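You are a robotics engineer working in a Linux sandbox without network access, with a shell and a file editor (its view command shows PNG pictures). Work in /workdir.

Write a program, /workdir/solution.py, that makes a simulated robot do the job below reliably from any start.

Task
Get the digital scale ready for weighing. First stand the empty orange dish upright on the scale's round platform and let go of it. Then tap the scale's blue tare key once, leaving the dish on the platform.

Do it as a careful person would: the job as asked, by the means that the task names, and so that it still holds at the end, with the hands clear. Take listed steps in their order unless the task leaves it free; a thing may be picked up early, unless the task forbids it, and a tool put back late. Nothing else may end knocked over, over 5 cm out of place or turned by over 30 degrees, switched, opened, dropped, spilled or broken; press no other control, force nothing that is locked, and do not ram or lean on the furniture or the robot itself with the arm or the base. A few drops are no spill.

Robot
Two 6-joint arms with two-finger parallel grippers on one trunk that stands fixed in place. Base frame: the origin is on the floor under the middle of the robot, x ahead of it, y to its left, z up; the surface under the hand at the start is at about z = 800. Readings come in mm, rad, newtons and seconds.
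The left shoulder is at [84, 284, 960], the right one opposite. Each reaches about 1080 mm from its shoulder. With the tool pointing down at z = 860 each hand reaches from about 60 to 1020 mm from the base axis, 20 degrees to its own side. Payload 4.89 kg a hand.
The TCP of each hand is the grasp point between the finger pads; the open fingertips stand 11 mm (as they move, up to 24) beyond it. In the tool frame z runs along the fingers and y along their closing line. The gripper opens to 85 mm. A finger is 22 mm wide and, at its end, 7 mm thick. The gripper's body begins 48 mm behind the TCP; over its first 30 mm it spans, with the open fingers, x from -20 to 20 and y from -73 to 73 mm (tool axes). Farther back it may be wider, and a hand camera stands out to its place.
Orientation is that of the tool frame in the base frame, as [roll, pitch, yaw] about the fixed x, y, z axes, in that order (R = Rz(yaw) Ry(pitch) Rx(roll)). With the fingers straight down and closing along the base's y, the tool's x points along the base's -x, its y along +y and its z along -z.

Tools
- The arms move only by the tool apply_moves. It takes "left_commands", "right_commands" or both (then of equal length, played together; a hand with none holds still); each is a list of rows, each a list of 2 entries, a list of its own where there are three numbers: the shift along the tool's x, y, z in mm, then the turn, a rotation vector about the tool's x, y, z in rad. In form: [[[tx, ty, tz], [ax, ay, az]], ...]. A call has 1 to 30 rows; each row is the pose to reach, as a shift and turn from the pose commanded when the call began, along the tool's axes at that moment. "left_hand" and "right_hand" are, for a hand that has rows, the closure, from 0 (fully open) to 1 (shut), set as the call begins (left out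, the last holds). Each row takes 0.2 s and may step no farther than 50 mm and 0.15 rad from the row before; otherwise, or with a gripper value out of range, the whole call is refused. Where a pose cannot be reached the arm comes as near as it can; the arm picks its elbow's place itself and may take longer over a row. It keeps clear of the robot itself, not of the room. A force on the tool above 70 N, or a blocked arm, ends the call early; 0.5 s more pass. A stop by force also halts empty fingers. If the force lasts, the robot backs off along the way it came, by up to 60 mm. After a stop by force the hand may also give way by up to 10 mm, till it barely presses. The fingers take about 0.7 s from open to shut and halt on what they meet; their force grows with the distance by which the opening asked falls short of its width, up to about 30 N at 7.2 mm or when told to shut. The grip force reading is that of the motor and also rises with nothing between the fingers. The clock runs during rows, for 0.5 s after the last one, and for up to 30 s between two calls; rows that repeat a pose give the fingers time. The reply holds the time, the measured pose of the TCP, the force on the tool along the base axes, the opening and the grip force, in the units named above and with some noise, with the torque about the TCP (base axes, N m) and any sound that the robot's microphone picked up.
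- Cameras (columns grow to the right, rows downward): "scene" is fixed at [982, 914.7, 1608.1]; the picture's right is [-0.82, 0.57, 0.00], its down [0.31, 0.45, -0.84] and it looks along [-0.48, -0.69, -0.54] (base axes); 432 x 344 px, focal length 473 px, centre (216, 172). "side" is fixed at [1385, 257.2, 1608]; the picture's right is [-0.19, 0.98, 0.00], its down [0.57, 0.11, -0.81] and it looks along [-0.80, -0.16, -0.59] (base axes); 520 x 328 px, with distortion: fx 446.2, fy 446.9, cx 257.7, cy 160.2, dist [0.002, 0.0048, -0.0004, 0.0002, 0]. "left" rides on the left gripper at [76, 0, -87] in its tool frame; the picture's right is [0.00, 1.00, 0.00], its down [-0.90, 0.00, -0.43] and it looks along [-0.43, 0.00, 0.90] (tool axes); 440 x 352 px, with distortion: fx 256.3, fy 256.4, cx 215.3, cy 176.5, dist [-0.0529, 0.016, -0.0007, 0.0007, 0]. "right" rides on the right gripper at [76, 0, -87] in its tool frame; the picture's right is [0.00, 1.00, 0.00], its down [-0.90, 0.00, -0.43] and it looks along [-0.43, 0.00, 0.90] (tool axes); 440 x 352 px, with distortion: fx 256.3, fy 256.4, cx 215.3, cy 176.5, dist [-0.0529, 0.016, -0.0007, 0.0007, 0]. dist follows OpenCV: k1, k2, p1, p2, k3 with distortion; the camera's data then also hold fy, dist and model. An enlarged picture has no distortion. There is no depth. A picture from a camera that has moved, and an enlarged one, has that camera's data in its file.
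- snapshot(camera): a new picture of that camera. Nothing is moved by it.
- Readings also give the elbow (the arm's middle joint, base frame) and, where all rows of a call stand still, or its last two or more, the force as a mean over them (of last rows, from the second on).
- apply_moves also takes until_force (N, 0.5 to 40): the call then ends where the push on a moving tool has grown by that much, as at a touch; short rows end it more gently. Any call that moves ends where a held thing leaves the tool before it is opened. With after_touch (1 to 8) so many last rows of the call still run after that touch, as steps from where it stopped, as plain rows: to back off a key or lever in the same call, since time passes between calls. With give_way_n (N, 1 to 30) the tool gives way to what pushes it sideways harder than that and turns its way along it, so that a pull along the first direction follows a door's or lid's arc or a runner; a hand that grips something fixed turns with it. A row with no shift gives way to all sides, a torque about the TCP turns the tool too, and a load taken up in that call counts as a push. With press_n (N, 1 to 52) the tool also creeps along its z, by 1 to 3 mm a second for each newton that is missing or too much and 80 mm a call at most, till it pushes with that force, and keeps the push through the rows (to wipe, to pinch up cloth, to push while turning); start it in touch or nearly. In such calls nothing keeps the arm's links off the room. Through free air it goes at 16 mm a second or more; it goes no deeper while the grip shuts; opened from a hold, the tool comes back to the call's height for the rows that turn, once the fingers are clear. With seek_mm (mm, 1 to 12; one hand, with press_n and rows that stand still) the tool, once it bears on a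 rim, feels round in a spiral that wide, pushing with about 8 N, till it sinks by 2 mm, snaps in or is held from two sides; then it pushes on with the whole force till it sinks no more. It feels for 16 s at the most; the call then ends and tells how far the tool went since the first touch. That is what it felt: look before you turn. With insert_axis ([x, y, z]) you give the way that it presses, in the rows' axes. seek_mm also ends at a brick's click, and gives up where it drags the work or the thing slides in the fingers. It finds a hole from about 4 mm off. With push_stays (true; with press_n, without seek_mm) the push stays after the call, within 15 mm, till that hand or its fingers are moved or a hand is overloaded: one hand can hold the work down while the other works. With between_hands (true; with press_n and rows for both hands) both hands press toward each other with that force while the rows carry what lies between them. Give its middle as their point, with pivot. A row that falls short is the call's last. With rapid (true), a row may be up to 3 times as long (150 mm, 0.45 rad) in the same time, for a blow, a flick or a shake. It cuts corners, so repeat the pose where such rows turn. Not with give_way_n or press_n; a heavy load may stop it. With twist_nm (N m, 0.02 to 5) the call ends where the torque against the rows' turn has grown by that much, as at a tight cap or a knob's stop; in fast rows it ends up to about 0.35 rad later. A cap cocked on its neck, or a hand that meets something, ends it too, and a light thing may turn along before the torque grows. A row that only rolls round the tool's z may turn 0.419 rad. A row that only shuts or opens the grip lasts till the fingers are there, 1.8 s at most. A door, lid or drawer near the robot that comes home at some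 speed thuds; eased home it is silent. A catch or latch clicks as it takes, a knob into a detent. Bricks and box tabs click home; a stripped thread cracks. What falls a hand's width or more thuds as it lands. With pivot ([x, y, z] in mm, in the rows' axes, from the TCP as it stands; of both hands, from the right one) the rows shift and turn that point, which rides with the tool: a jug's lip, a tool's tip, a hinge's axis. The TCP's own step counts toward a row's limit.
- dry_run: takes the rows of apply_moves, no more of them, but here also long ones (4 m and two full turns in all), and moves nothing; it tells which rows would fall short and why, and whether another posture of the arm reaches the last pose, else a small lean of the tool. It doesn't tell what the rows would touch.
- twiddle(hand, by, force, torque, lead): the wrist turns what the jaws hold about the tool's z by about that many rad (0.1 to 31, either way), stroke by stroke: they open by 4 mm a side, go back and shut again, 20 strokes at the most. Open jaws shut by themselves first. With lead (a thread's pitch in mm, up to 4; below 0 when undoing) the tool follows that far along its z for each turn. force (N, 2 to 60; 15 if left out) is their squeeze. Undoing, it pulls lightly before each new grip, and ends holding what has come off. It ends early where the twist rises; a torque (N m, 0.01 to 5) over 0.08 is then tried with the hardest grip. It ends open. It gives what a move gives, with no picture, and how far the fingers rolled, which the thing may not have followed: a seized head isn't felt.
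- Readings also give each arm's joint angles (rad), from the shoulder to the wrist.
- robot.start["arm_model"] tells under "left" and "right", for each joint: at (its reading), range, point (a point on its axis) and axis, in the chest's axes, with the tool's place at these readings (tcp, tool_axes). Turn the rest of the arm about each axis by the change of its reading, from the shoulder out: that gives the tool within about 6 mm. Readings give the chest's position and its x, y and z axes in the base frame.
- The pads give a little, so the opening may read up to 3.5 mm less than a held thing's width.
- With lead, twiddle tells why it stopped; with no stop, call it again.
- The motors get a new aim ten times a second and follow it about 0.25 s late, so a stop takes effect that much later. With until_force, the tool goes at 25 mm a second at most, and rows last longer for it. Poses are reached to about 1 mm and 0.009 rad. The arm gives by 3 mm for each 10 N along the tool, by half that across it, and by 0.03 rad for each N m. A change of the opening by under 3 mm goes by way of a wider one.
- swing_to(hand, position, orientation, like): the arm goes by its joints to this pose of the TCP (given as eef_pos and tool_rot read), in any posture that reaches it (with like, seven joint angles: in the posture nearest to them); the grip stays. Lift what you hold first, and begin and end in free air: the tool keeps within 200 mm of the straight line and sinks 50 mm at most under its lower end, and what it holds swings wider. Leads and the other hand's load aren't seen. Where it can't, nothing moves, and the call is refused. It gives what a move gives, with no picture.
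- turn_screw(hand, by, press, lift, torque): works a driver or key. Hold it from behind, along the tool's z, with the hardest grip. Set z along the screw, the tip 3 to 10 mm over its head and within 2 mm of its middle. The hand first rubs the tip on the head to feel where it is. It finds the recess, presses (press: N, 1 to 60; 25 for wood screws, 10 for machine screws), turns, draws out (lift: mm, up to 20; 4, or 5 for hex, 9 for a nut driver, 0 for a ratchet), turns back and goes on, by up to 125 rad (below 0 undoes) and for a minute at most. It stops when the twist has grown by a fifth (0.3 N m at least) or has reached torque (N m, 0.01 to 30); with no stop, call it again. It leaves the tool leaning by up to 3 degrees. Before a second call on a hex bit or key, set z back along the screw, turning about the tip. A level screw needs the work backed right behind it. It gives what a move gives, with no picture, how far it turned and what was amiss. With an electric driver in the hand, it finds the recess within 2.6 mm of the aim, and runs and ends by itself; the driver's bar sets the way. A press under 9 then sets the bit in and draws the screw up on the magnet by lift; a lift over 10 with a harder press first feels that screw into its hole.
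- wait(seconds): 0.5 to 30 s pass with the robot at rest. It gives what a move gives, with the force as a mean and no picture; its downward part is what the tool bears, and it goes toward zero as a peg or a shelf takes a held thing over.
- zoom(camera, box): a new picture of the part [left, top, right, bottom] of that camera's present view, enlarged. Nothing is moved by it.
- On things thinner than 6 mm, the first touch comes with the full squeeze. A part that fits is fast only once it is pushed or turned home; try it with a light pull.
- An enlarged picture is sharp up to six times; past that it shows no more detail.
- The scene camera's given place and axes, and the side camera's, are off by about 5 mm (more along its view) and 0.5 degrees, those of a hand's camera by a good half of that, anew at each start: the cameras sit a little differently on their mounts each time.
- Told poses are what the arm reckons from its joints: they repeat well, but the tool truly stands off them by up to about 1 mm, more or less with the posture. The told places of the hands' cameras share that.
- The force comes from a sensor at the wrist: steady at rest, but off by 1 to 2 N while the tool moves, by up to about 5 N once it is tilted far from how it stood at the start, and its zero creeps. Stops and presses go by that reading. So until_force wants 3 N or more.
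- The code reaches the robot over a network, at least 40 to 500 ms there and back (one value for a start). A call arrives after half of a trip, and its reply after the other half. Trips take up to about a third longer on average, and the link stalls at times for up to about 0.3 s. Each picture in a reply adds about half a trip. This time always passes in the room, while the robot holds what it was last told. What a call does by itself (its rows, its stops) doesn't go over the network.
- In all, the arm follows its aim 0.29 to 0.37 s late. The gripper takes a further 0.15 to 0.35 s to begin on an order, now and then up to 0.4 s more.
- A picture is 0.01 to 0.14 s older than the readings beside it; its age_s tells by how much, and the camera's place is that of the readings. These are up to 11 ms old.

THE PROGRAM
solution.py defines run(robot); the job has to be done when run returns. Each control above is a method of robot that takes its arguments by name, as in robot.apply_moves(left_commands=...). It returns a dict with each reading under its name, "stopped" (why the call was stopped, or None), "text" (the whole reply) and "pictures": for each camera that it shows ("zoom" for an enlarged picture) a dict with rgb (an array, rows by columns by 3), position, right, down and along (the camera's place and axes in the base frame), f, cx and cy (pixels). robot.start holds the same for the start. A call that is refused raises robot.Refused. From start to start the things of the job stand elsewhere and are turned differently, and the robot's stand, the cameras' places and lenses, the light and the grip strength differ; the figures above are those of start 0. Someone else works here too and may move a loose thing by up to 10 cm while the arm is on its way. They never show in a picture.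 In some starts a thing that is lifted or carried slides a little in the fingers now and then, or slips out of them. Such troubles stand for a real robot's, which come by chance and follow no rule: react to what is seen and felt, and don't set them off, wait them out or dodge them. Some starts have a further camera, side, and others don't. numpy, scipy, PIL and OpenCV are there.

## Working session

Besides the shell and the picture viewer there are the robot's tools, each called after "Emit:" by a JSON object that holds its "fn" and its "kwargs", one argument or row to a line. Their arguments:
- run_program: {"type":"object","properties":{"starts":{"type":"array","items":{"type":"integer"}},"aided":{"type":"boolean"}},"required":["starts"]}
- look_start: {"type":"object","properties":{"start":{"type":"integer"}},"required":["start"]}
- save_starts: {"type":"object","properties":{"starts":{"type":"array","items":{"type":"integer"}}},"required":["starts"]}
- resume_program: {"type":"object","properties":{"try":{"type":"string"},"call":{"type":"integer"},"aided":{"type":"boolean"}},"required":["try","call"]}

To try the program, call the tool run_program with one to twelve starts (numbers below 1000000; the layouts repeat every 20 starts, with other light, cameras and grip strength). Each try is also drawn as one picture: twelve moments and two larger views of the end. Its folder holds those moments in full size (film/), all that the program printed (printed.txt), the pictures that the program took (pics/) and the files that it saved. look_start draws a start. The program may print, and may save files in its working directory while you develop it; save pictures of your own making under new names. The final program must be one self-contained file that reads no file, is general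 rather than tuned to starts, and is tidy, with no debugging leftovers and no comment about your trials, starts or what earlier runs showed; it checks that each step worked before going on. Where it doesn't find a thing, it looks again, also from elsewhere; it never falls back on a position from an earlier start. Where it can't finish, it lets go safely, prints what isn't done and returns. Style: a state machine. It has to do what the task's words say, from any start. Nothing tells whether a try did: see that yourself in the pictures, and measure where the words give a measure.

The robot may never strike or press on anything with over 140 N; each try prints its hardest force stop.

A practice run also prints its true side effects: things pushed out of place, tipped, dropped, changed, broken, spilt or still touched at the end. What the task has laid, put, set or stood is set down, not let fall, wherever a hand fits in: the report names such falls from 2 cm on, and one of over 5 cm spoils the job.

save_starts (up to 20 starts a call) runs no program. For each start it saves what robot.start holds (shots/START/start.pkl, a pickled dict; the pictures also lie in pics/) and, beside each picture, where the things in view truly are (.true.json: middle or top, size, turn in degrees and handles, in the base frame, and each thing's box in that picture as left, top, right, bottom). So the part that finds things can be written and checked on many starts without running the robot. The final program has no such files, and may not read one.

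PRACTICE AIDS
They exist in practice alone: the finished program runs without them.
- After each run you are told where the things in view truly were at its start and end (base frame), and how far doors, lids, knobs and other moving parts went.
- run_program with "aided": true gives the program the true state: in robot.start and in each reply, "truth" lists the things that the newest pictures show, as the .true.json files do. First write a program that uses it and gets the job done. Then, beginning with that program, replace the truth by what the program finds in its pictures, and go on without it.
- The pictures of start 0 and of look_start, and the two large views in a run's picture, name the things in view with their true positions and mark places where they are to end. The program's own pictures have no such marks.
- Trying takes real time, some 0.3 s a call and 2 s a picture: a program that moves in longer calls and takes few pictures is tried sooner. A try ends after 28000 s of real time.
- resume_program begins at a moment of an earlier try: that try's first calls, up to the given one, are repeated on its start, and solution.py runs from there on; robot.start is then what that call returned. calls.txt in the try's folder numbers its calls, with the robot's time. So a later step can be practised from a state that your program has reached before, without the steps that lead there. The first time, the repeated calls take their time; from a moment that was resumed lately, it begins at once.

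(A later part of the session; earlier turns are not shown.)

```bash
cd /workdir && wc -l dev/main.py && cat dev/main.py | sed -n 1,520p
```

```text
830 dev/main.py
"""Stand the orange dish on the scale's platform, then tap the blue tare key once.

One hand pinches the dish's sloping wall, carries it in over the scale's key side, sets it
down by touch and then taps the key with shut fingers. Poses are 4 x 4 matrices in the base
frame; lengths are in mm, angles in rad and forces in N.
"""
from collections import Counter

import cv2
import numpy as np
from scipy.ndimage import gaussian_filter1d, map_coordinates
from scipy.optimize import least_squares
from scipy.spatial.transform import Rotation

TABLE_Z = 800.0

# The dish, from the middle of its foot: a rounded square whose walls lean outward.
DISH_RINGS = ((75.0, 36.0), (57.0, 4.0), (50.0, 0.0))  # half width, height
DISH_HALF, DISH_HEIGHT = DISH_RINGS[0]
DISH_SQUARENESS = 3.36
DISH_AREA = 20300.0
WALL_LEAN = np.radians(29)

# The scale, from the table under the platform's middle; its x runs toward the keys.
PLATFORM_HEIGHT, PLATFORM_RADIUS = 36.0, 58.5
BODY_BACK, BODY_FRONT, BODY_HALF_WIDTH = -65.0, 125.0, 62.0
BODY_SHADE = 200
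PANEL = dict(middle=(100.0, 0.0, 26.0), half=(16.7, 56.7), shade=60)
DISPLAY = dict(middle=(100.0, -24.5, 26.0), half=(11.4, 25.4), shade=150)
POWER_KEY = dict(middle=(100.0, 19.0, 28.0), half=(9.0, 8.5), shade=150)
TARE_KEY = dict(middle=(100.0, 42.0, 28.0), half=(9.0, 8.5), shade=155)
FASCIA = (PANEL, DISPLAY, POWER_KEY, TARE_KEY)

# The hand.
FINGERS_DOWN = np.diag([-1.0, 1.0, -1.0, 1.0])
TIP_LENGTH = 24.0  # shut fingertips beyond the TCP
OPEN, AJAR, SHUT = 0.0, 0.63, 1.0
WALL_WIDTHS = (1.0, 12.0)  # opening read while the wall is between the pads
ROW_TURN, ROWS_PER_CALL = 0.13, 22

# Heights above the table, and other distances.
TRAVEL_HEIGHT = 340.0
CLEAR_HEIGHT = 200.0
LOW_CARRY = 28.0
HIGH_CARRY = PLATFORM_HEIGHT + 10.0
HOVER_HEIGHT = PLATFORM_HEIGHT + 15.0
GATE = BODY_FRONT + DISH_HALF + 15.0  # where the dish lines up in front of the scale
STAND_OFF = 58.0  # along the fingers, before the grip and after the release
CENTRED = 9.0


# ---------------------------------------------------------------- geometry

def shift(x=0.0, y=0.0, z=0.0):
    pose = np.eye(4)
    pose[:3, 3] = x, y, z
    return pose


def turn(x=0.0, y=0.0, z=0.0):
    pose = np.eye(4)
    pose[:3, :3] = Rotation.from_rotvec([x, y, z]).as_matrix()
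    return pose


def level_pose(x, y, z, yaw=0.0):
    return shift(x, y, z) @ turn(z=yaw)


def hand_above(point, height, yaw=0.0):
    """Tool pose with the fingers down, over a point, at a height above the table."""
    return level_pose(point[0], point[1], TABLE_Z + height, yaw) @ FINGERS_DOWN


def transform(pose, points):
    return np.asarray(points, float) @ pose[:3, :3].T + pose[:3, 3]


def relative(frame, pose):
    return np.linalg.inv(frame) @ pose


def rotvec_of(pose):
    return Rotation.from_matrix(pose[:3, :3]).as_rotvec()


def yaw_of(pose):
    return np.arctan2(pose[1, 0], pose[0, 0])


def tilt_of(pose):
    return np.arccos(min(1.0, abs(pose[2, 2])))


def distance(a, b):
    return np.linalg.norm(a[:3, 3] - b[:3, 3])


def dish_ring(half, height):
    angle = np.linspace(0, 2 * np.pi, 48, endpoint=False)
    cos, sin = np.cos(angle), np.sin(angle)
    radius = half / (abs(cos) ** DISH_SQUARENESS + abs(sin) ** DISH_SQUARENESS) ** (1 / DISH_SQUARENESS)
    return np.c_[radius * cos, radius * sin, np.full_like(angle, height)]


DISH_POINTS = np.vstack([dish_ring(*ring) for ring in DISH_RINGS])

# The tool in the dish's frame when it pinches the wall on the dish's +x side.
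WALL_GRIP = (shift(DISH_HALF - 0.5, 0, DISH_HEIGHT + 0.5) @ turn(y=WALL_LEAN)
             @ turn(z=-np.pi / 2) @ FINGERS_DOWN)


def quarter_turns(dish):
    """The four poses in which the dish looks the same."""
    return [dish @ turn(z=k * np.pi / 2) for k in range(4)]


def dish_travel(a, b):
    """The farthest that any part of the dish moves between two poses."""
    return np.linalg.norm(transform(a, DISH_POINTS) - transform(b, DISH_POINTS), axis=1).max()


def foot_height(dish):
    return transform(dish, DISH_POINTS)[:, 2].min() - TABLE_Z


def ground_height(scale, point, margin=14.0):
    """Height of the scale under or close beside a point; zero over the bare table."""
    x, y, _ = transform(np.linalg.inv(scale), point)
    if np.hypot(x, y) < PLATFORM_RADIUS + margin:
        return PLATFORM_HEIGHT
    if BODY_BACK - margin < x < BODY_FRONT + margin and abs(y) < BODY_HALF_WIDTH + margin:
        return TARE_KEY["middle"][2]
    return 0.0


def stands_on_platform(dish, scale):
    local = relative(scale, dish)
    leaves_keys_free = transform(local, DISH_POINTS)[:, 0].max() < DISH_HALF + CENTRED
    return (np.hypot(*local[:2, 3]) < CENTRED and abs(local[2, 3] - PLATFORM_HEIGHT) < 6
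            and tilt_of(dish) < 0.06 and leaves_keys_free)


# ---------------------------------------------------------------- pictures

class View:
    """A picture with its camera model; mount corrects the camera's told pose."""

    def __init__(self, picture, mount=np.eye(4)):
        self.rgb = np.ascontiguousarray(picture["rgb"], np.uint8)
        self.hsv = cv2.cvtColor(cv2.GaussianBlur(self.rgb, (0, 0), 0.7), cv2.COLOR_RGB2HSV)
        self.grey = self.rgb.mean(axis=2)
        self.told = shift(*picture["position"])
        u, _, vt = np.linalg.svd(np.c_[picture["right"], picture["down"], picture["along"]])
        self.told[:3, :3] = u @ vt
        self.mount = mount
        self.lens = np.array([[picture["f"], 0, picture["cx"]],
                              [0, picture.get("fy", picture["f"]), picture["cy"]], [0, 0, 1]], float)
        self.distortion = np.array(picture.get("dist", np.zeros(5)), float)

    @property
    def pose(self):
        return self.told @ self.mount

    def pixel_size(self, point):
        return np.linalg.norm(point - self.pose[:3, 3]) / self.lens[0, 0]

    def project(self, points):
        local = transform(np.linalg.inv(self.pose), points).reshape(-1, 3)
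        local[:, 2] = np.maximum(local[:, 2], 1.0)
        pixels = cv2.projectPoints(local, np.zeros(3), np.zeros(3), self.lens, self.distortion)[0]
        return pixels.reshape(np.shape(points)[:-1] + (2,))

    def locate(self, pixels, height):
        """The points seen at these pixels, given their height above the table."""
        flat = cv2.undistortPoints(np.array(pixels, float).reshape(-1, 1, 2), self.lens, self.distortion)
        rays = np.c_[flat[:, 0], np.ones(len(flat))] @ self.pose[:3, :3].T
        eye = self.pose[:3, 3]
        return eye + rays * ((TABLE_Z + height - eye[2]) / np.minimum(rays[:, 2], -1e-3))[:, None]

    def sample(self, channel, points):
        """A channel's values where these points are seen; NaN outside the picture."""
        pixels = self.project(points)
        return map_coordinates(channel.astype(float), [pixels[..., 1], pixels[..., 0]], order=1, cval=np.nan)

    def blobs(self, mask, height):
        """(area in mm2, middle, contour) of the mask's blobs in reach, the largest first."""
        found = []
        for contour in cv2.findContours(mask.astype(np.uint8), cv2.RETR_EXTERNAL, cv2.CHAIN_APPROX_NONE)[0]:
            if len(contour) < 6:
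                continue
            points = self.locate(contour, height)
            if np.hypot(points[:, 0], points[:, 1]).max() < 1200:
                area = cv2.contourArea(points[:, :2].astype(np.float32))
                found.append((area, (points.min(axis=0) + points.max(axis=0)) / 2, contour[:, 0]))
        return sorted(found, key=lambda blob: -blob[0])


def grid(xs, ys, z):
    return np.array([(x, y, z) for x in xs for y in ys], float)


def disc(radius):
    return cv2.getStructuringElement(cv2.MORPH_ELLIPSE, (2 * radius + 1, 2 * radius + 1))


def clutter_beside(view, dish):
    """Share of the table beyond the dish's +x wall that is coloured or dark rather than bare."""
    strip = transform(dish, grid(np.arange(DISH_HALF + 15, DISH_HALF + 100, 5), np.arange(-35, 36, 5), 25))
    saturation, value = (view.sample(view.hsv[..., k], strip) for k in (1, 2))
    return np.mean((saturation > 90) | (value < 0.3 * np.percentile(view.hsv[..., 2], 80)))


# ---------------------------------------------------------------- seeing the scale

def fascia_pattern():
    """Points on and round the key panel, with the shade that each should have."""
    points = grid(np.arange(78, 122, 3), np.arange(-59, 60, 3), PANEL["middle"][2])
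    shades = np.full(len(points), BODY_SHADE)
    for part in FASCIA:
        shades[(abs(points - part["middle"])[:, :2] < part["half"]).all(axis=1)] = part["shade"]
    return points, shades


def fascia_edges():
    """Points on the outlines of the panel's parts, with normals from dark to bright."""
    points, normals = [], []
    for part in FASCIA:
        for axis, side in ((0, -1), (0, 1), (1, -1), (1, 1)):
            outward, along = side * np.eye(3)[axis], np.eye(3)[1 - axis]
            reach = part["half"][1 - axis] - 4
            for step in np.linspace(-reach, reach, int(reach / 2.5) + 3):
                points.append(part["middle"] + outward * part["half"][axis] + along * step)
                normals.append(outward if part is PANEL else -outward)
    return np.array(points), np.array(normals)


PATTERN_POINTS, PATTERN_SHADES = fascia_pattern()
EDGE_POINTS, EDGE_NORMALS = fascia_edges()


def fascia_likeness(view, scale):
    grey = view.sample(view.grey, transform(scale, PATTERN_POINTS))
    seen = np.isfinite(grey)
    if seen.mean() < 0.7 or grey[seen].std() < 1:
        return 0.0
    return np.corrcoef(np.log(grey[seen] + 10), np.log(PATTERN_SHADES[seen]))[0, 1]


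def tare_key_is_blue(view, scale):
    """Whether the tare key's place is clearly bluer than the display on the red key's other side."""
    def blueness(middle):
        spots = transform(scale, middle + grid((-5.5, 5.5), (-4, 0, 4), 0))
        red, blue = (view.sample(view.rgb[..., k], spots).mean() for k in (0, 2))
        return (blue - red) / (blue + red + 1)

    return blueness(TARE_KEY["middle"]) > blueness(np.add(DISPLAY["middle"], (0, 16, 0))) + 0.04


def trace_edges(view, scale, reach):
    """(indices, pixels) of the fascia's edges that show near where this pose puts them."""
    offsets = np.arange(-reach, reach + 0.01, 0.2)
    lines = transform(scale, EDGE_POINTS[:, None] + EDGE_NORMALS[:, None] * offsets[:, None])
    grey = view.sample(view.grey, lines)
    slope = np.nan_to_num(gaussian_filter1d(grey, 3, axis=1, order=1, mode="nearest"))
    indices = np.flatnonzero(np.isfinite(grey).all(axis=1) & (slope.max(axis=1) > 0.6))
    return indices, view.project(lines[np.arange(len(lines)), slope.argmax(axis=1)])[indices]


def edge_errors(view, scale, edges):
    indices, pixels = edges
    local = transform(np.linalg.inv(scale), view.locate(pixels, EDGE_POINTS[indices, 2]))
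    return ((local - EDGE_POINTS[indices]) * EDGE_NORMALS[indices]).sum(axis=1)


def nudged(scale, x, y, yaw):
    return scale @ level_pose(x, y, 0, yaw)


def refine_scale(view, scale):
    """The scale's pose from the edges of its key panel near a guess, or None if it is not there."""
    for reach in (5.0, 3.0):
        edges = trace_edges(view, scale, reach)
        if len(edges[0]) < len(EDGE_POINTS) / 2:
            return None
        fit = least_squares(lambda x: edge_errors(view, nudged(scale, *x), edges), np.zeros(3),
                            x_scale=[1, 1, 0.01], loss="cauchy", f_scale=reach / 5)
        scale = nudged(scale, *fit.x)
    agreeing = np.sum(abs(fit.fun) < max(1.2, view.pixel_size(scale[:3, 3])))
    return scale if agreeing > 0.6 * len(EDGE_POINTS) and tare_key_is_blue(view, scale) else None


def find_scale(view):
    """The scale's pose, found by its red key and the panel round it, or None."""
    hue, saturation, value = cv2.split(view.hsv)
    red = ((hue > 164) | (hue < 6)) & (saturation > 55) & (value > 50)
    red = cv2.morphologyEx(red.astype(np.uint8), cv2.MORPH_CLOSE, disc(1))
    key_x, key_y, key_height = POWER_KEY["middle"]
    spots = [middle for area, middle, _ in view.blobs(red, key_height) if 60 < area < 600]
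    guesses = [level_pose(x, y, TABLE_Z, yaw) @ shift(-key_x, -key_y)
               for x, y, _ in spots[:25] for yaw in np.radians(np.arange(0, 360, 4))]
    rated = sorted(((fascia_likeness(view, guess), guess) for guess in guesses), key=lambda pair: -pair[0])
    for likeness, guess in rated[:8]:
        scale = refine_scale(view, guess) if likeness > 0.35 else None
        if scale is not None:
            return scale
    return None


def calibrate_mount(sightings):
    """(scale, mount) that make the (view, scale) sightings of one hand camera agree, or None."""
    traced = [(view, trace_edges(view, scale, 3.0)) for view, scale in sightings]
    mount_spread = np.array([3.0] * 3 + [0.006] * 3)

    def unpack(x):
        return nudged(sightings[-1][1], *x[:3]), shift(*x[3:6]) @ turn(*x[6:])

    def errors(x):
        scale, mount = unpack(x)
        for view, _ in traced:
            view.mount = mount
        return np.concatenate([edge_errors(view, scale, edges) for view, edges in traced])

    fit = least_squares(lambda x: np.r_[np.arcsinh(errors(x)), 2 * x[3:] / mount_spread], np.zeros(9),
                        x_scale=np.r_[1, 1, 0.01, mount_spread])
    return unpack(fit.x) if np.percentile(abs(errors(fit.x)), 85) < 2.0 else None


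# ---------------------------------------------------------------- seeing the dish

def orange_blob(view, rim_height=DISH_HEIGHT):
    """(middle, contour) of the orange blob that is large enough to be the dish, or None."""
    hue, saturation, value = cv2.split(view.hsv)
    orange = (hue >= 9) & (hue <= 20) & (saturation > 120) & (value > 50)
    core = cv2.morphologyEx(orange.astype(np.uint8), cv2.MORPH_OPEN, disc(2))
    # A blurred edge lies where the colour has half of its strength, whatever is behind it.
    strength = view.rgb[..., 0].astype(np.float32) - view.rgb[..., 2]
    strong = strength > 0.5 * cv2.dilate(strength * core, disc(4))
    mask = (cv2.erode(core, disc(2)) > 0) | ((cv2.dilate(core, disc(2)) > 0) & strong & (hue <= 20))
    for area, middle, contour in view.blobs(mask, rim_height):
        if 0.25 * DISH_AREA < area < 2.5 * DISH_AREA:
            return middle, contour
    return None


def free_outline(view, contour):
    """The contour without the picture's border and the notches that fingers or glare make."""
    rows, columns = view.grey.shape
    hull = cv2.convexHull(contour)
    return np.array([(x, y) for x, y in contour[::3].astype(float)
                     if 2 < x < columns - 3 and 2 < y < rows - 3 and cv2.pointPolygonTest(hull, (x, y), True) < 4])


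def outline_errors(view, dish, outline):
    """How many pixels each outline point lies outside the silhouette of the dish."""
    pixels = view.project(transform(dish, DISH_POINTS))
    hull = pixels[cv2.convexHull(pixels.astype(np.float32), returnPoints=False)[:, 0]]
    sides = np.roll(hull, -1, axis=0) - hull
    normals = np.c_[sides[:, 1], -sides[:, 0]] / (np.linalg.norm(sides, axis=1)[:, None] + 1e-9)
    return (outline @ normals.T - (hull * normals).sum(axis=1)).max(axis=1) + 0.5


def fit_dish(view, outline, guesses, spread):
    """The dish's pose that best explains the outline, or None if none does.

    spread is how far the pose is expected to differ from a guess: a shift and a turn in its axes.
    """
    spread = np.array(spread, float)

    def posed(guess, x):
        return guess @ shift(*(x * spread)[:3]) @ turn(*(x * spread)[3:])

    def errors(x, guess, softness):
        off = outline_errors(view, posed(guess, x), outline)
        return np.r_[np.sign(off) * softness * np.sqrt(np.log1p((off / softness) ** 2)), 2 * x]

    fits = []
    for guess in guesses:
        x = np.zeros(6)
        for softness in (8.0, 1.2):
            fit = least_squares(errors, x, args=(guess, softness), max_nfev=30, ftol=1e-4)
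            x = fit.x
        fits.append((fit.cost, posed(guess, x)))
    dish = min(fits, key=lambda pair: pair[0])[1]
    agreeing = abs(outline_errors(view, dish, outline)) < 2.5
    spokes = outline[agreeing] - view.project(transform(dish, [0, 0, DISH_HEIGHT]))
    sectors = np.unique(np.arctan2(spokes[:, 1], spokes[:, 0]) // np.radians(20))
    return dish if agreeing.mean() > 0.6 and len(sectors) >= 10 else None


def find_dish(view):
    """The pose of the dish in a hand camera's view from above, or None."""
    blob = orange_blob(view)
    if blob is None:
        return None
    outline = free_outline(view, blob[1])
    if len(outline) < 40:
        return None
    guesses = []
    for height in (0.0, PLATFORM_HEIGHT):
        x, y, _ = view.locate(view.project(blob[0]), height + DISH_HEIGHT)[0]
        guesses += [level_pose(x, y, TABLE_Z + height, yaw) for yaw in np.radians([0, 30, 60])]
    dish = fit_dish(view, outline, guesses, [30, 30, 15, 0.1, 0.1, 1])
    if dish is None:
        return None
    # A dish that seems to stand flat gets the height of what it stands on.
    for height in (0.0, PLATFORM_HEIGHT):
        if abs(dish[2, 3] - TABLE_Z - height) < 7 and tilt_of(dish) < 0.06:
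            flat = level_pose(*dish[:2, 3], TABLE_Z + height, yaw_of(dish))
            return fit_dish(view, outline, [flat], [30, 30, 0.01, 1e-4, 1e-4, 1])
    return dish


def track_dish(view, expected, spread):
    """The pose of the dish near an expected one in a hand camera's view, or None."""
    blob = orange_blob(view, expected[2, 3] - TABLE_Z + DISH_HEIGHT)
    if blob is None:
        return None
    outline = free_outline(view, blob[1])
    return fit_dish(view, outline, [expected], spread) if len(outline) >= 40 else None


# ---------------------------------------------------------------- moving

class Arm:
    """One arm, moved by poses in the base frame."""

    def __init__(self, robot, name, readings):
        self.robot, self.name, self.readings = robot, name, readings
        self.side = 1 if name == "left" else -1
        self.mount = np.eye(4)
        self.heard_click = False

    @property
    def pose(self):
        pose = shift(*self.readings[f"{self.name}_eef_pos"])
        pose[:3, :3] = Rotation.from_euler("xyz", self.readings[f"{self.name}_tool_rot"]).as_matrix()
        return pose

    @property
    def holds_wall(self):
        return WALL_WIDTHS[0] < self.readings[f"{self.name}_grip_width"] < WALL_WIDTHS[1]

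    def look(self):
        return View(self.robot.snapshot(camera=self.name)["pictures"][self.name], self.mount)

    def heading(self, pose):
        """The hand's turn about the vertical, counted within the full turn that the wrist allows."""
        lowest = -np.pi - 0.5 * self.side
        return (yaw_of(pose @ FINGERS_DOWN) - lowest) % (2 * np.pi) + lowest

    def path(self, goals, step=35.0, pivot=(0, 0, 0)):
        """Row by row poses through the goals; the pivot, a point of the tool, goes straight."""
        poses = [self.pose]
        for goal in goals:
            a, b = poses[-1] @ shift(*pivot), goal @ shift(*pivot)
            way = b[:3, 3] - a[:3, 3]
            swing = self.heading(b) - self.heading(a)
            lean = rotvec_of(relative(turn(z=swing) @ a, b))
            count = int(max(np.linalg.norm(way) / step, (abs(swing) + np.linalg.norm(lean)) / ROW_TURN)) + 1
            for part in np.arange(1, count + 1) / count:
                pose = turn(z=swing * part) @ a @ turn(*(lean * part))
                pose[:3, 3] = a[:3, 3] + way * part
                poses.append(pose @ shift(*np.negative(pivot)))
        return poses[1:]

    def commands(self, poses):
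        steps = [relative(self.pose, pose) for pose in poses]
        return {f"{self.name}_commands": [[step[:3, 3].tolist(), rotvec_of(step).tolist()] for step in steps]}

    def play(self, poses, closure=None, **options):
        if closure is not None:
            options[f"{self.name}_hand"] = closure
        reply = self.robot.apply_moves(**self.commands(poses), **options)
        self.readings.update(reply)
        self.heard_click = "click" in str(reply.get("heard", ""))
        return reply

    def reaches(self, *goals):
        poses = self.path(goals)
        sparse = poses[::-(len(poses) // 30 + 1)][::-1]
        try:
            return "fall short" not in self.robot.dry_run(**self.commands(sparse))["text"]
        except self.robot.Refused:
            return False

    def move(self, *goals, closure=None, **path_options):
        """Go through the goals; tells whether the hand arrived."""
        poses = self.path(goals, **path_options)
        for first in range(0, len(poses), ROWS_PER_CALL):
            part = poses[first:first + ROWS_PER_CALL]
            if self.play(part + part[-1:], closure)["stopped"] or distance(self.pose, part[-1]) > 8:
                return False
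        return True

    def feel(self, goal, step, force):
        """Go toward the goal until something is touched; tells whether something was."""
        return bool(self.play(self.path([goal], step), until_force=force)["stopped"])

    def set_fingers(self, closure):
        self.play([self.pose] * 5, closure)

    def rise(self, height):
        return self.move(shift(z=max(0.0, TABLE_Z + height - self.pose[2, 3])) @ self.pose)


# ---------------------------------------------------------------- the job

class Job:
    """The state machine: each state is a method that returns the next one."""

    MOST_VISITS = 10
    RESTING_SPREAD = (30, 30, 1.5, 0.01, 0.01, 0.5)
    HELD_SPREAD = (8, 8, 8, 0.08, 0.04, 0.08)

    def __init__(self, robot):
        self.robot = robot
        readings = dict(robot.start)
        self.arm, self.idle_arm = Arm(robot, "left", readings), Arm(robot, "right", readings)
        self.room_cameras = [name for name in ("scene", "side") if name in robot.start["pictures"]]
```

```bash
cd /workdir && cat dev/main.py | sed -n '521,$p'; cat dev/dbg.py; ls runs
```

```text
        self.visits = Counter()
        self.scale = None
        self.dish = None  # once a wall is chosen, the dish's +x points to it
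        self.overview = None
        self.in_hand = None  # the dish in the tool's frame while it is held
        self.failed_grips = []
        self.placed = False
        self.tapped = False

    def run(self):
        state = self.make_room
        while state is not None:
            self.visits[state.__name__] += 1
            if self.visits[state.__name__] > self.MOST_VISITS:
                return self.give_up(f"{state.__name__} did not lead on")
            print(state.__name__)
            try:
                state = state()
            except self.robot.Refused as refusal:
                state = self.setback(f"refused: {refusal}", self.recover)

    # -- helpers

    @staticmethod
    def setback(what, next_state):
        print(f"  {what}")
        return next_state

    def search(self):
        """Views to search in: the room's cameras, then the hand's from all over the table."""
        for name in self.room_cameras:
            yield View(self.robot.snapshot(camera=name)["pictures"][name])
        self.arm.rise(TRAVEL_HEIGHT)
        for x, y in ((550, 0), (300, 0), (300, 280), (550, 280), (550, -230), (330, -200)):
            viewpoint = hand_above((x, y * self.arm.side), TRAVEL_HEIGHT)
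            if self.arm.reaches(viewpoint) and self.arm.move(viewpoint, closure=OPEN):
                yield self.arm.look()

    def look_down_on_dish(self, spot):
        """Find the dish from above a spot, from other angles if need be; tells whether it was seen."""
        for yaw, back in ((0.0, 40), (0.7, 10), (-0.7, 10)):
            viewpoint = hand_above(spot, 270, yaw) @ shift(x=back)
            if not (self.arm.reaches(viewpoint) and self.arm.move(viewpoint, closure=OPEN)):
                continue
            view = self.arm.look()
            dish, blob = find_dish(view), orange_blob(view)
            if dish is not None:
                self.dish, self.overview = dish, view
                return True
            if blob is None:
                return False
            spot = blob[0]
        return False

    def update_scale(self, view):
        """Follow the scale if a close view shows that it has moved; tells whether it was seen."""
        scale = refine_scale(view, self.scale)
        if scale is None:
            scale = find_scale(view)
        if scale is not None and distance(scale, self.scale) > 2 + 2 * view.pixel_size(scale[:3, 3]):
            self.scale = scale
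        return scale is not None

    def still_held(self):
        """Measure how the dish sits in the fingers; tells whether it is still there."""
        if not self.arm.holds_wall:
            return False
        view = self.arm.look()
        dish = track_dish(view, self.arm.pose @ self.in_hand, self.HELD_SPREAD)
        if dish is None or distance(dish @ WALL_GRIP, self.arm.pose) > 35:
            return False
        self.dish, self.in_hand = dish, relative(self.arm.pose, dish)
        self.update_scale(view)
        return True

    def carry_through(self, *dishes, step=25.0):
        """Take the held dish through these poses; tells whether it arrived in the hand."""
        goals = [dish @ np.linalg.inv(self.in_hand) for dish in dishes]
        return self.arm.move(*goals, step=step, pivot=self.in_hand[:3, 3]) and self.still_held()

    def route(self, dish):
        """Level poses of the dish from just above where it stands to the front of the scale."""
        ahead, aside = relative(self.scale, dish)[:2, 3]
        if np.hypot(ahead, aside) < GATE:
            return [level_pose(*dish[:2, 3], TABLE_Z + HOVER_HEIGHT, yaw_of(dish))]
        height = LOW_CARRY if ahead > GATE else HIGH_CARRY
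        return [level_pose(*dish[:2, 3], TABLE_Z + height, yaw_of(dish)),
                self.scale @ shift(GATE, 0, height), self.scale @ shift(GATE, 0, HIGH_CARRY)]

    def grip_cost(self, dish):
        """How poor a choice the dish's +x wall is."""
        grip = dish @ WALL_GRIP
        outer_tip = transform(grip, [0, 23, TIP_LENGTH - 2])
        cramped = outer_tip[2] < TABLE_Z + ground_height(self.scale, outer_tip) + 1
        swing = abs(self.arm.heading(grip) - self.arm.heading(self.scale @ WALL_GRIP))
        failures = sum(distance(grip, failed) < 30 for failed in self.failed_grips)
        return (swing + 5 * clutter_beside(self.overview, dish) + 4 * tilt_of(grip)
                + 2 * failures + 20 * cramped)

    def let_go(self):
        self.arm.set_fingers(AJAR)
        self.in_hand = None
        self.arm.move(self.arm.pose @ shift(z=-STAND_OFF), step=15)

    def empty_hand(self):
        """Lower a held dish until it is borne, let go of it and lift the hand clear."""
        if self.in_hand is not None:
            if self.arm.holds_wall:
                drop = foot_height(self.arm.pose @ self.in_hand) + 6
                self.arm.feel(shift(z=-drop) @ self.arm.pose, max(1.5, drop / 28), 4)
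            self.let_go()
        self.arm.rise(CLEAR_HEIGHT)

    def give_up(self, why):
        try:
            self.empty_hand()
        except self.robot.Refused as refusal:
            print(f"The hand could not be cleared: {refusal}")
        steps = (("the dish is not on the platform", self.placed), ("the tare key is not tapped", self.tapped))
        print(f"Stopped, as {why}. Not done:", "; ".join(text for text, done in steps if not done) or "the last check")

    # -- states

    def make_room(self):
        park = hand_above((450, 520 * self.idle_arm.side), TRAVEL_HEIGHT + 60)
        if self.arm.rise(TRAVEL_HEIGHT) and self.idle_arm.rise(TRAVEL_HEIGHT) and self.idle_arm.move(park):
            return self.seek_scale
        return self.setback("an arm fell short", self.make_room)

    def seek_scale(self):
        for view in self.search():
            scale = find_scale(view)
            if scale is not None:
                self.scale = scale
                return self.measure_scale
        return self.setback("the scale is not seen", self.change_arm)

    def measure_scale(self):
        """See the keys with the wrist turned three ways, which also shows how the camera is mounted."""
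        sightings = []
        for height, yaw in ((210, -1.2), (150, 0.0), (170, 1.2)):
            viewpoint = hand_above(transform(self.scale, PANEL["middle"]), height, yaw)
            if self.arm.reaches(viewpoint) and self.arm.move(viewpoint, closure=OPEN):
                view = self.arm.look()
                scale = find_scale(view)
                if scale is not None:
                    self.scale = scale
                    sightings.append((view, scale))
        calibration = calibrate_mount(sightings) if len(sightings) >= 2 else None
        if calibration is None:
            again = self.seek_scale if self.visits["measure_scale"] % 2 else self.change_arm
            return self.setback("too few views of the scale agree", again)
        self.scale, self.arm.mount = calibration
        return self.seek_dish

    def seek_dish(self):
        if self.dish is not None and self.look_down_on_dish(self.dish[:3, 3]):
            return self.judge_dish
        for view in self.search():
            blob = orange_blob(view)
            if blob is not None and self.look_down_on_dish(blob[0]):
                return self.judge_dish
        return self.setback("the dish is not seen", self.change_arm)

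    def judge_dish(self):
        self.update_scale(self.overview)
        self.placed = stands_on_platform(self.dish, self.scale)
        if self.tapped:
            return self.finish
        return self.aim_at_key if self.placed else self.choose_wall

    def choose_wall(self):
        for dish in sorted(quarter_turns(self.dish), key=self.grip_cost):
            grip = dish @ WALL_GRIP
            ready = grip @ shift(z=-STAND_OFF)
            onward = [pose @ WALL_GRIP for pose in self.route(dish) + [self.scale @ shift(z=PLATFORM_HEIGHT)]]
            if self.arm.reaches(shift(z=80) @ ready, ready, grip, *onward):
                self.dish = dish
                return self.approach
        return self.setback("no wall of the dish is in reach", self.change_arm)

    def change_arm(self):
        if self.visits["change_arm"] > 3:
            return self.give_up("neither arm got on")
        self.arm, self.idle_arm = self.idle_arm, self.arm
        return self.make_room

    def approach(self):
        """Line the fingers up with the wall, following the dish if it is not quite where it was."""
        ready = self.dish @ WALL_GRIP @ shift(z=-STAND_OFF)
        goals = [shift(z=80) @ ready, ready]
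        for _ in range(3):
            if not self.arm.move(*goals, closure=AJAR, step=28):
                self.failed_grips.append(self.dish @ WALL_GRIP)
                return self.setback("the hand did not get to the dish", self.recover)
            dish = track_dish(self.arm.look(), self.dish, self.RESTING_SPREAD)
            if dish is None or dish_travel(dish, self.dish) > 25:
                break
            lined_up, self.dish = dish_travel(dish, self.dish) < 5, dish
            if lined_up:
                return self.grip
            goals = [dish @ WALL_GRIP @ shift(z=-STAND_OFF)]
        return self.setback("the dish is not where it was", self.recover)

    def grip(self):
        grip = self.dish @ WALL_GRIP
        blocked = self.arm.feel(grip, 5, 5)
        dish = None if blocked else track_dish(self.arm.look(), self.dish, self.RESTING_SPREAD)
        if dish is not None and dish_travel(dish, self.dish) < 8:
            self.arm.set_fingers(SHUT)
            if self.arm.holds_wall:
                self.in_hand = relative(self.arm.pose, dish)
                return self.lift
        self.failed_grips.append(grip)
        self.let_go()
        return self.setback("the wall is not between the fingers", self.recover)

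    def lift(self):
        rise = self.route(self.dish)[0][2, 3] - TABLE_Z - foot_height(self.dish)
        if self.carry_through(shift(z=rise) @ self.arm.pose @ self.in_hand, step=12):
            return self.carry
        return self.setback("the dish did not come up in the hand", self.recover)

    def carry(self):
        if self.carry_through(*self.route(self.dish)):
            return self.hover
        return self.setback("the dish did not get to the scale in the hand", self.recover)

    def hover(self):
        """Bring the dish level over the platform, making up for any sliding in the fingers."""
        goal = self.scale @ shift(z=HOVER_HEIGHT)
        sag = max(0.0, HIGH_CARRY - foot_height(self.dish))
        if not self.carry_through(shift(z=sag) @ self.dish, goal):
            return self.setback("the dish did not get over the platform in the hand", self.recover)
        if dish_travel(self.dish, self.scale @ shift(z=HOVER_HEIGHT)) > 4:
            return self.setback("the dish is not squarely over the platform", self.hover)
        return self.set_down

    def set_down(self):
        seat = self.scale @ shift(z=PLATFORM_HEIGHT)
        touched = self.arm.feel(shift(z=-8) @ seat @ np.linalg.inv(self.in_hand), 1.6, 3.5)
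        if not self.still_held():
            return self.setback("the dish is no longer in the hand", self.recover)
        if not touched or dish_travel(self.dish, seat) > 7:
            return self.setback("the dish is not seated", self.hover)
        return self.release

    def release(self):
        self.let_go()
        self.arm.rise(CLEAR_HEIGHT)
        return self.seek_dish

    def recover(self):
        self.empty_hand()
        return self.seek_scale if self.scale is None else self.seek_dish

    def over_key(self, gap):
        """Shut fingertips this far over the tare key, a little away from the dish and the other key."""
        spot = transform(self.scale, np.add(TARE_KEY["middle"], (1, 1, 0)))
        return hand_above(spot, TARE_KEY["middle"][2] + TIP_LENGTH + gap, yaw_of(self.scale) + np.pi)

    def aim_at_key(self):
        """Check from close by, from other angles if need be, that the key is where it is thought to be."""
        aim = self.over_key(60)
        if not self.arm.reaches(self.over_key(120), self.over_key(-8)):
            return self.setback("the key is out of reach", self.change_arm)
        if not self.arm.move(self.over_key(120), aim, closure=SHUT):
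            return self.setback("the hand did not get to the key", self.recover)
        seen = self.update_scale(self.arm.look())
        for aside in (shift(x=40, z=-30), shift(y=50, z=-30)):
            if not seen and self.arm.move(aim @ aside):
                seen = self.update_scale(self.arm.look())
                self.arm.move(aim)
        if not seen:
            self.arm.rise(CLEAR_HEIGHT)
            return self.setback("the key is not seen", self.seek_scale)
        if distance(self.over_key(60), self.arm.pose) > 6:
            return self.setback("the key is not under the fingers", self.recover)
        return self.tap

    def tap(self):
        """Press until the key bottoms and back off in the same call; the key's click confirms it."""
        if self.arm.feel(self.over_key(8), 5, 5):
            self.tapped = self.arm.heard_click
            return self.setback("the fingers touched something early", self.recover)
        back_off = 24
        stroke = self.arm.path([self.over_key(-8)], step=1.6)
        self.arm.play(stroke + [self.over_key(-8 + back_off * k / 2) for k in (1, 2, 2)],
                      until_force=4.5, after_touch=3)
        self.tapped = self.arm.heard_click
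        if not self.tapped:
            # A stroke that went below the top of a key that is in place has pressed it, heard or not.
            depth, aim = self.over_key(back_off)[2, 3] - self.arm.pose[2, 3], self.over_key(60)
            in_place = (self.arm.move(aim) and self.update_scale(self.arm.look())
                        and distance(aim, self.over_key(60)) < 6)
            self.tapped = in_place and depth > 1.0
            print(f"  no click heard; the stroke ended {depth:.1f} mm below the key's top")
        self.arm.rise(CLEAR_HEIGHT)
        return self.seek_dish

    def finish(self):
        if not self.placed:
            return self.give_up("the dish was off its place after the tap")
        off_centre = np.hypot(*relative(self.scale, self.dish)[:2, 3])
        print(f"Done: the dish stands {off_centre:.1f} mm from the platform's middle and the tare key was tapped.")
        return None


def run(robot):
    Job(robot).run()


np.set_printoptions(precision=1, suppress=True)
_log = open("log.txt", "w")
_print = print
_seq = []
def print(*a):
    _print(*a, file=_log, flush=True)
    t = " ".join(map(str, a))
    if t.startswith("  ") or t[0].isupper(): _print(t)
def _L(*a): _print("      ", *a, file=_log, flush=True)
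def _P(p): return f"{p[:3,3]} yaw {np.degrees(yaw_of(p)):.1f} tilt {np.degrees(tilt_of(p)):.1f}" if p is not None else None
_play = Arm.play
def _play2(self, poses, closure=None, **o):
    r = _play(self, poses, closure, **o); n = self.name
    _L(f"t={r['clock']} {n} {len(poses)} rows -> {r[n+'_eef_pos']} F{r[n+'_force']} w{r[n+'_grip_width']} g{r[n+'_grip_force']}", (r['stopped'] or '')[:110], r.get('heard', ''))
    if r['stopped'] and 'as much as was asked' not in r['stopped'] or r.get('heard', 'click') != 'click': _print('   !', r['stopped'], r.get('heard'))
    return r
Arm.play = _play2
def _look(self):
    r = self.robot.snapshot(camera=self.name)
    for t in r.get("truth", []):
        if t["name"] == "plastic dish": _L("TRUE dish", t["centre"], t["yaw"], t["tilt"], t["foot_top_z"])
    return View(r["pictures"][self.name], self.mount)
Arm.look = _look
def _wrap(f):
    def g(*a):
        r = f(*a); _L(f.__name__, _P(r[0]) + f" mount {r[1][:3,3]}" if isinstance(r, tuple) else _P(r)); return r
    return g
find_dish, track_dish, find_scale, calibrate_mount, refine_scale = map(_wrap, (find_dish, track_dish, find_scale, calibrate_mount, refine_scale))
_cost = Job.grip_cost
def _cost2(self, d):
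    c = _cost(self, d); _L(f"wall {np.degrees(yaw_of(d)):.0f} cost {c:.2f} clutter {clutter_beside(self.overview, d):.2f}"); return c
Job.grip_cost = _cost2
_reach = Arm.reaches
def _reach2(self, *g):
    r = _reach(self, *g)
    if not r: _L("unreachable", _P(g[0]))
    return r
Arm.reaches = _reach2
002_start0
003_start0
004_start4
005_start18
006_start1
006_start5
007_start18
007_start6
008_start10
008_start13
008_start14
008_start15
008_start5
008_start7
```

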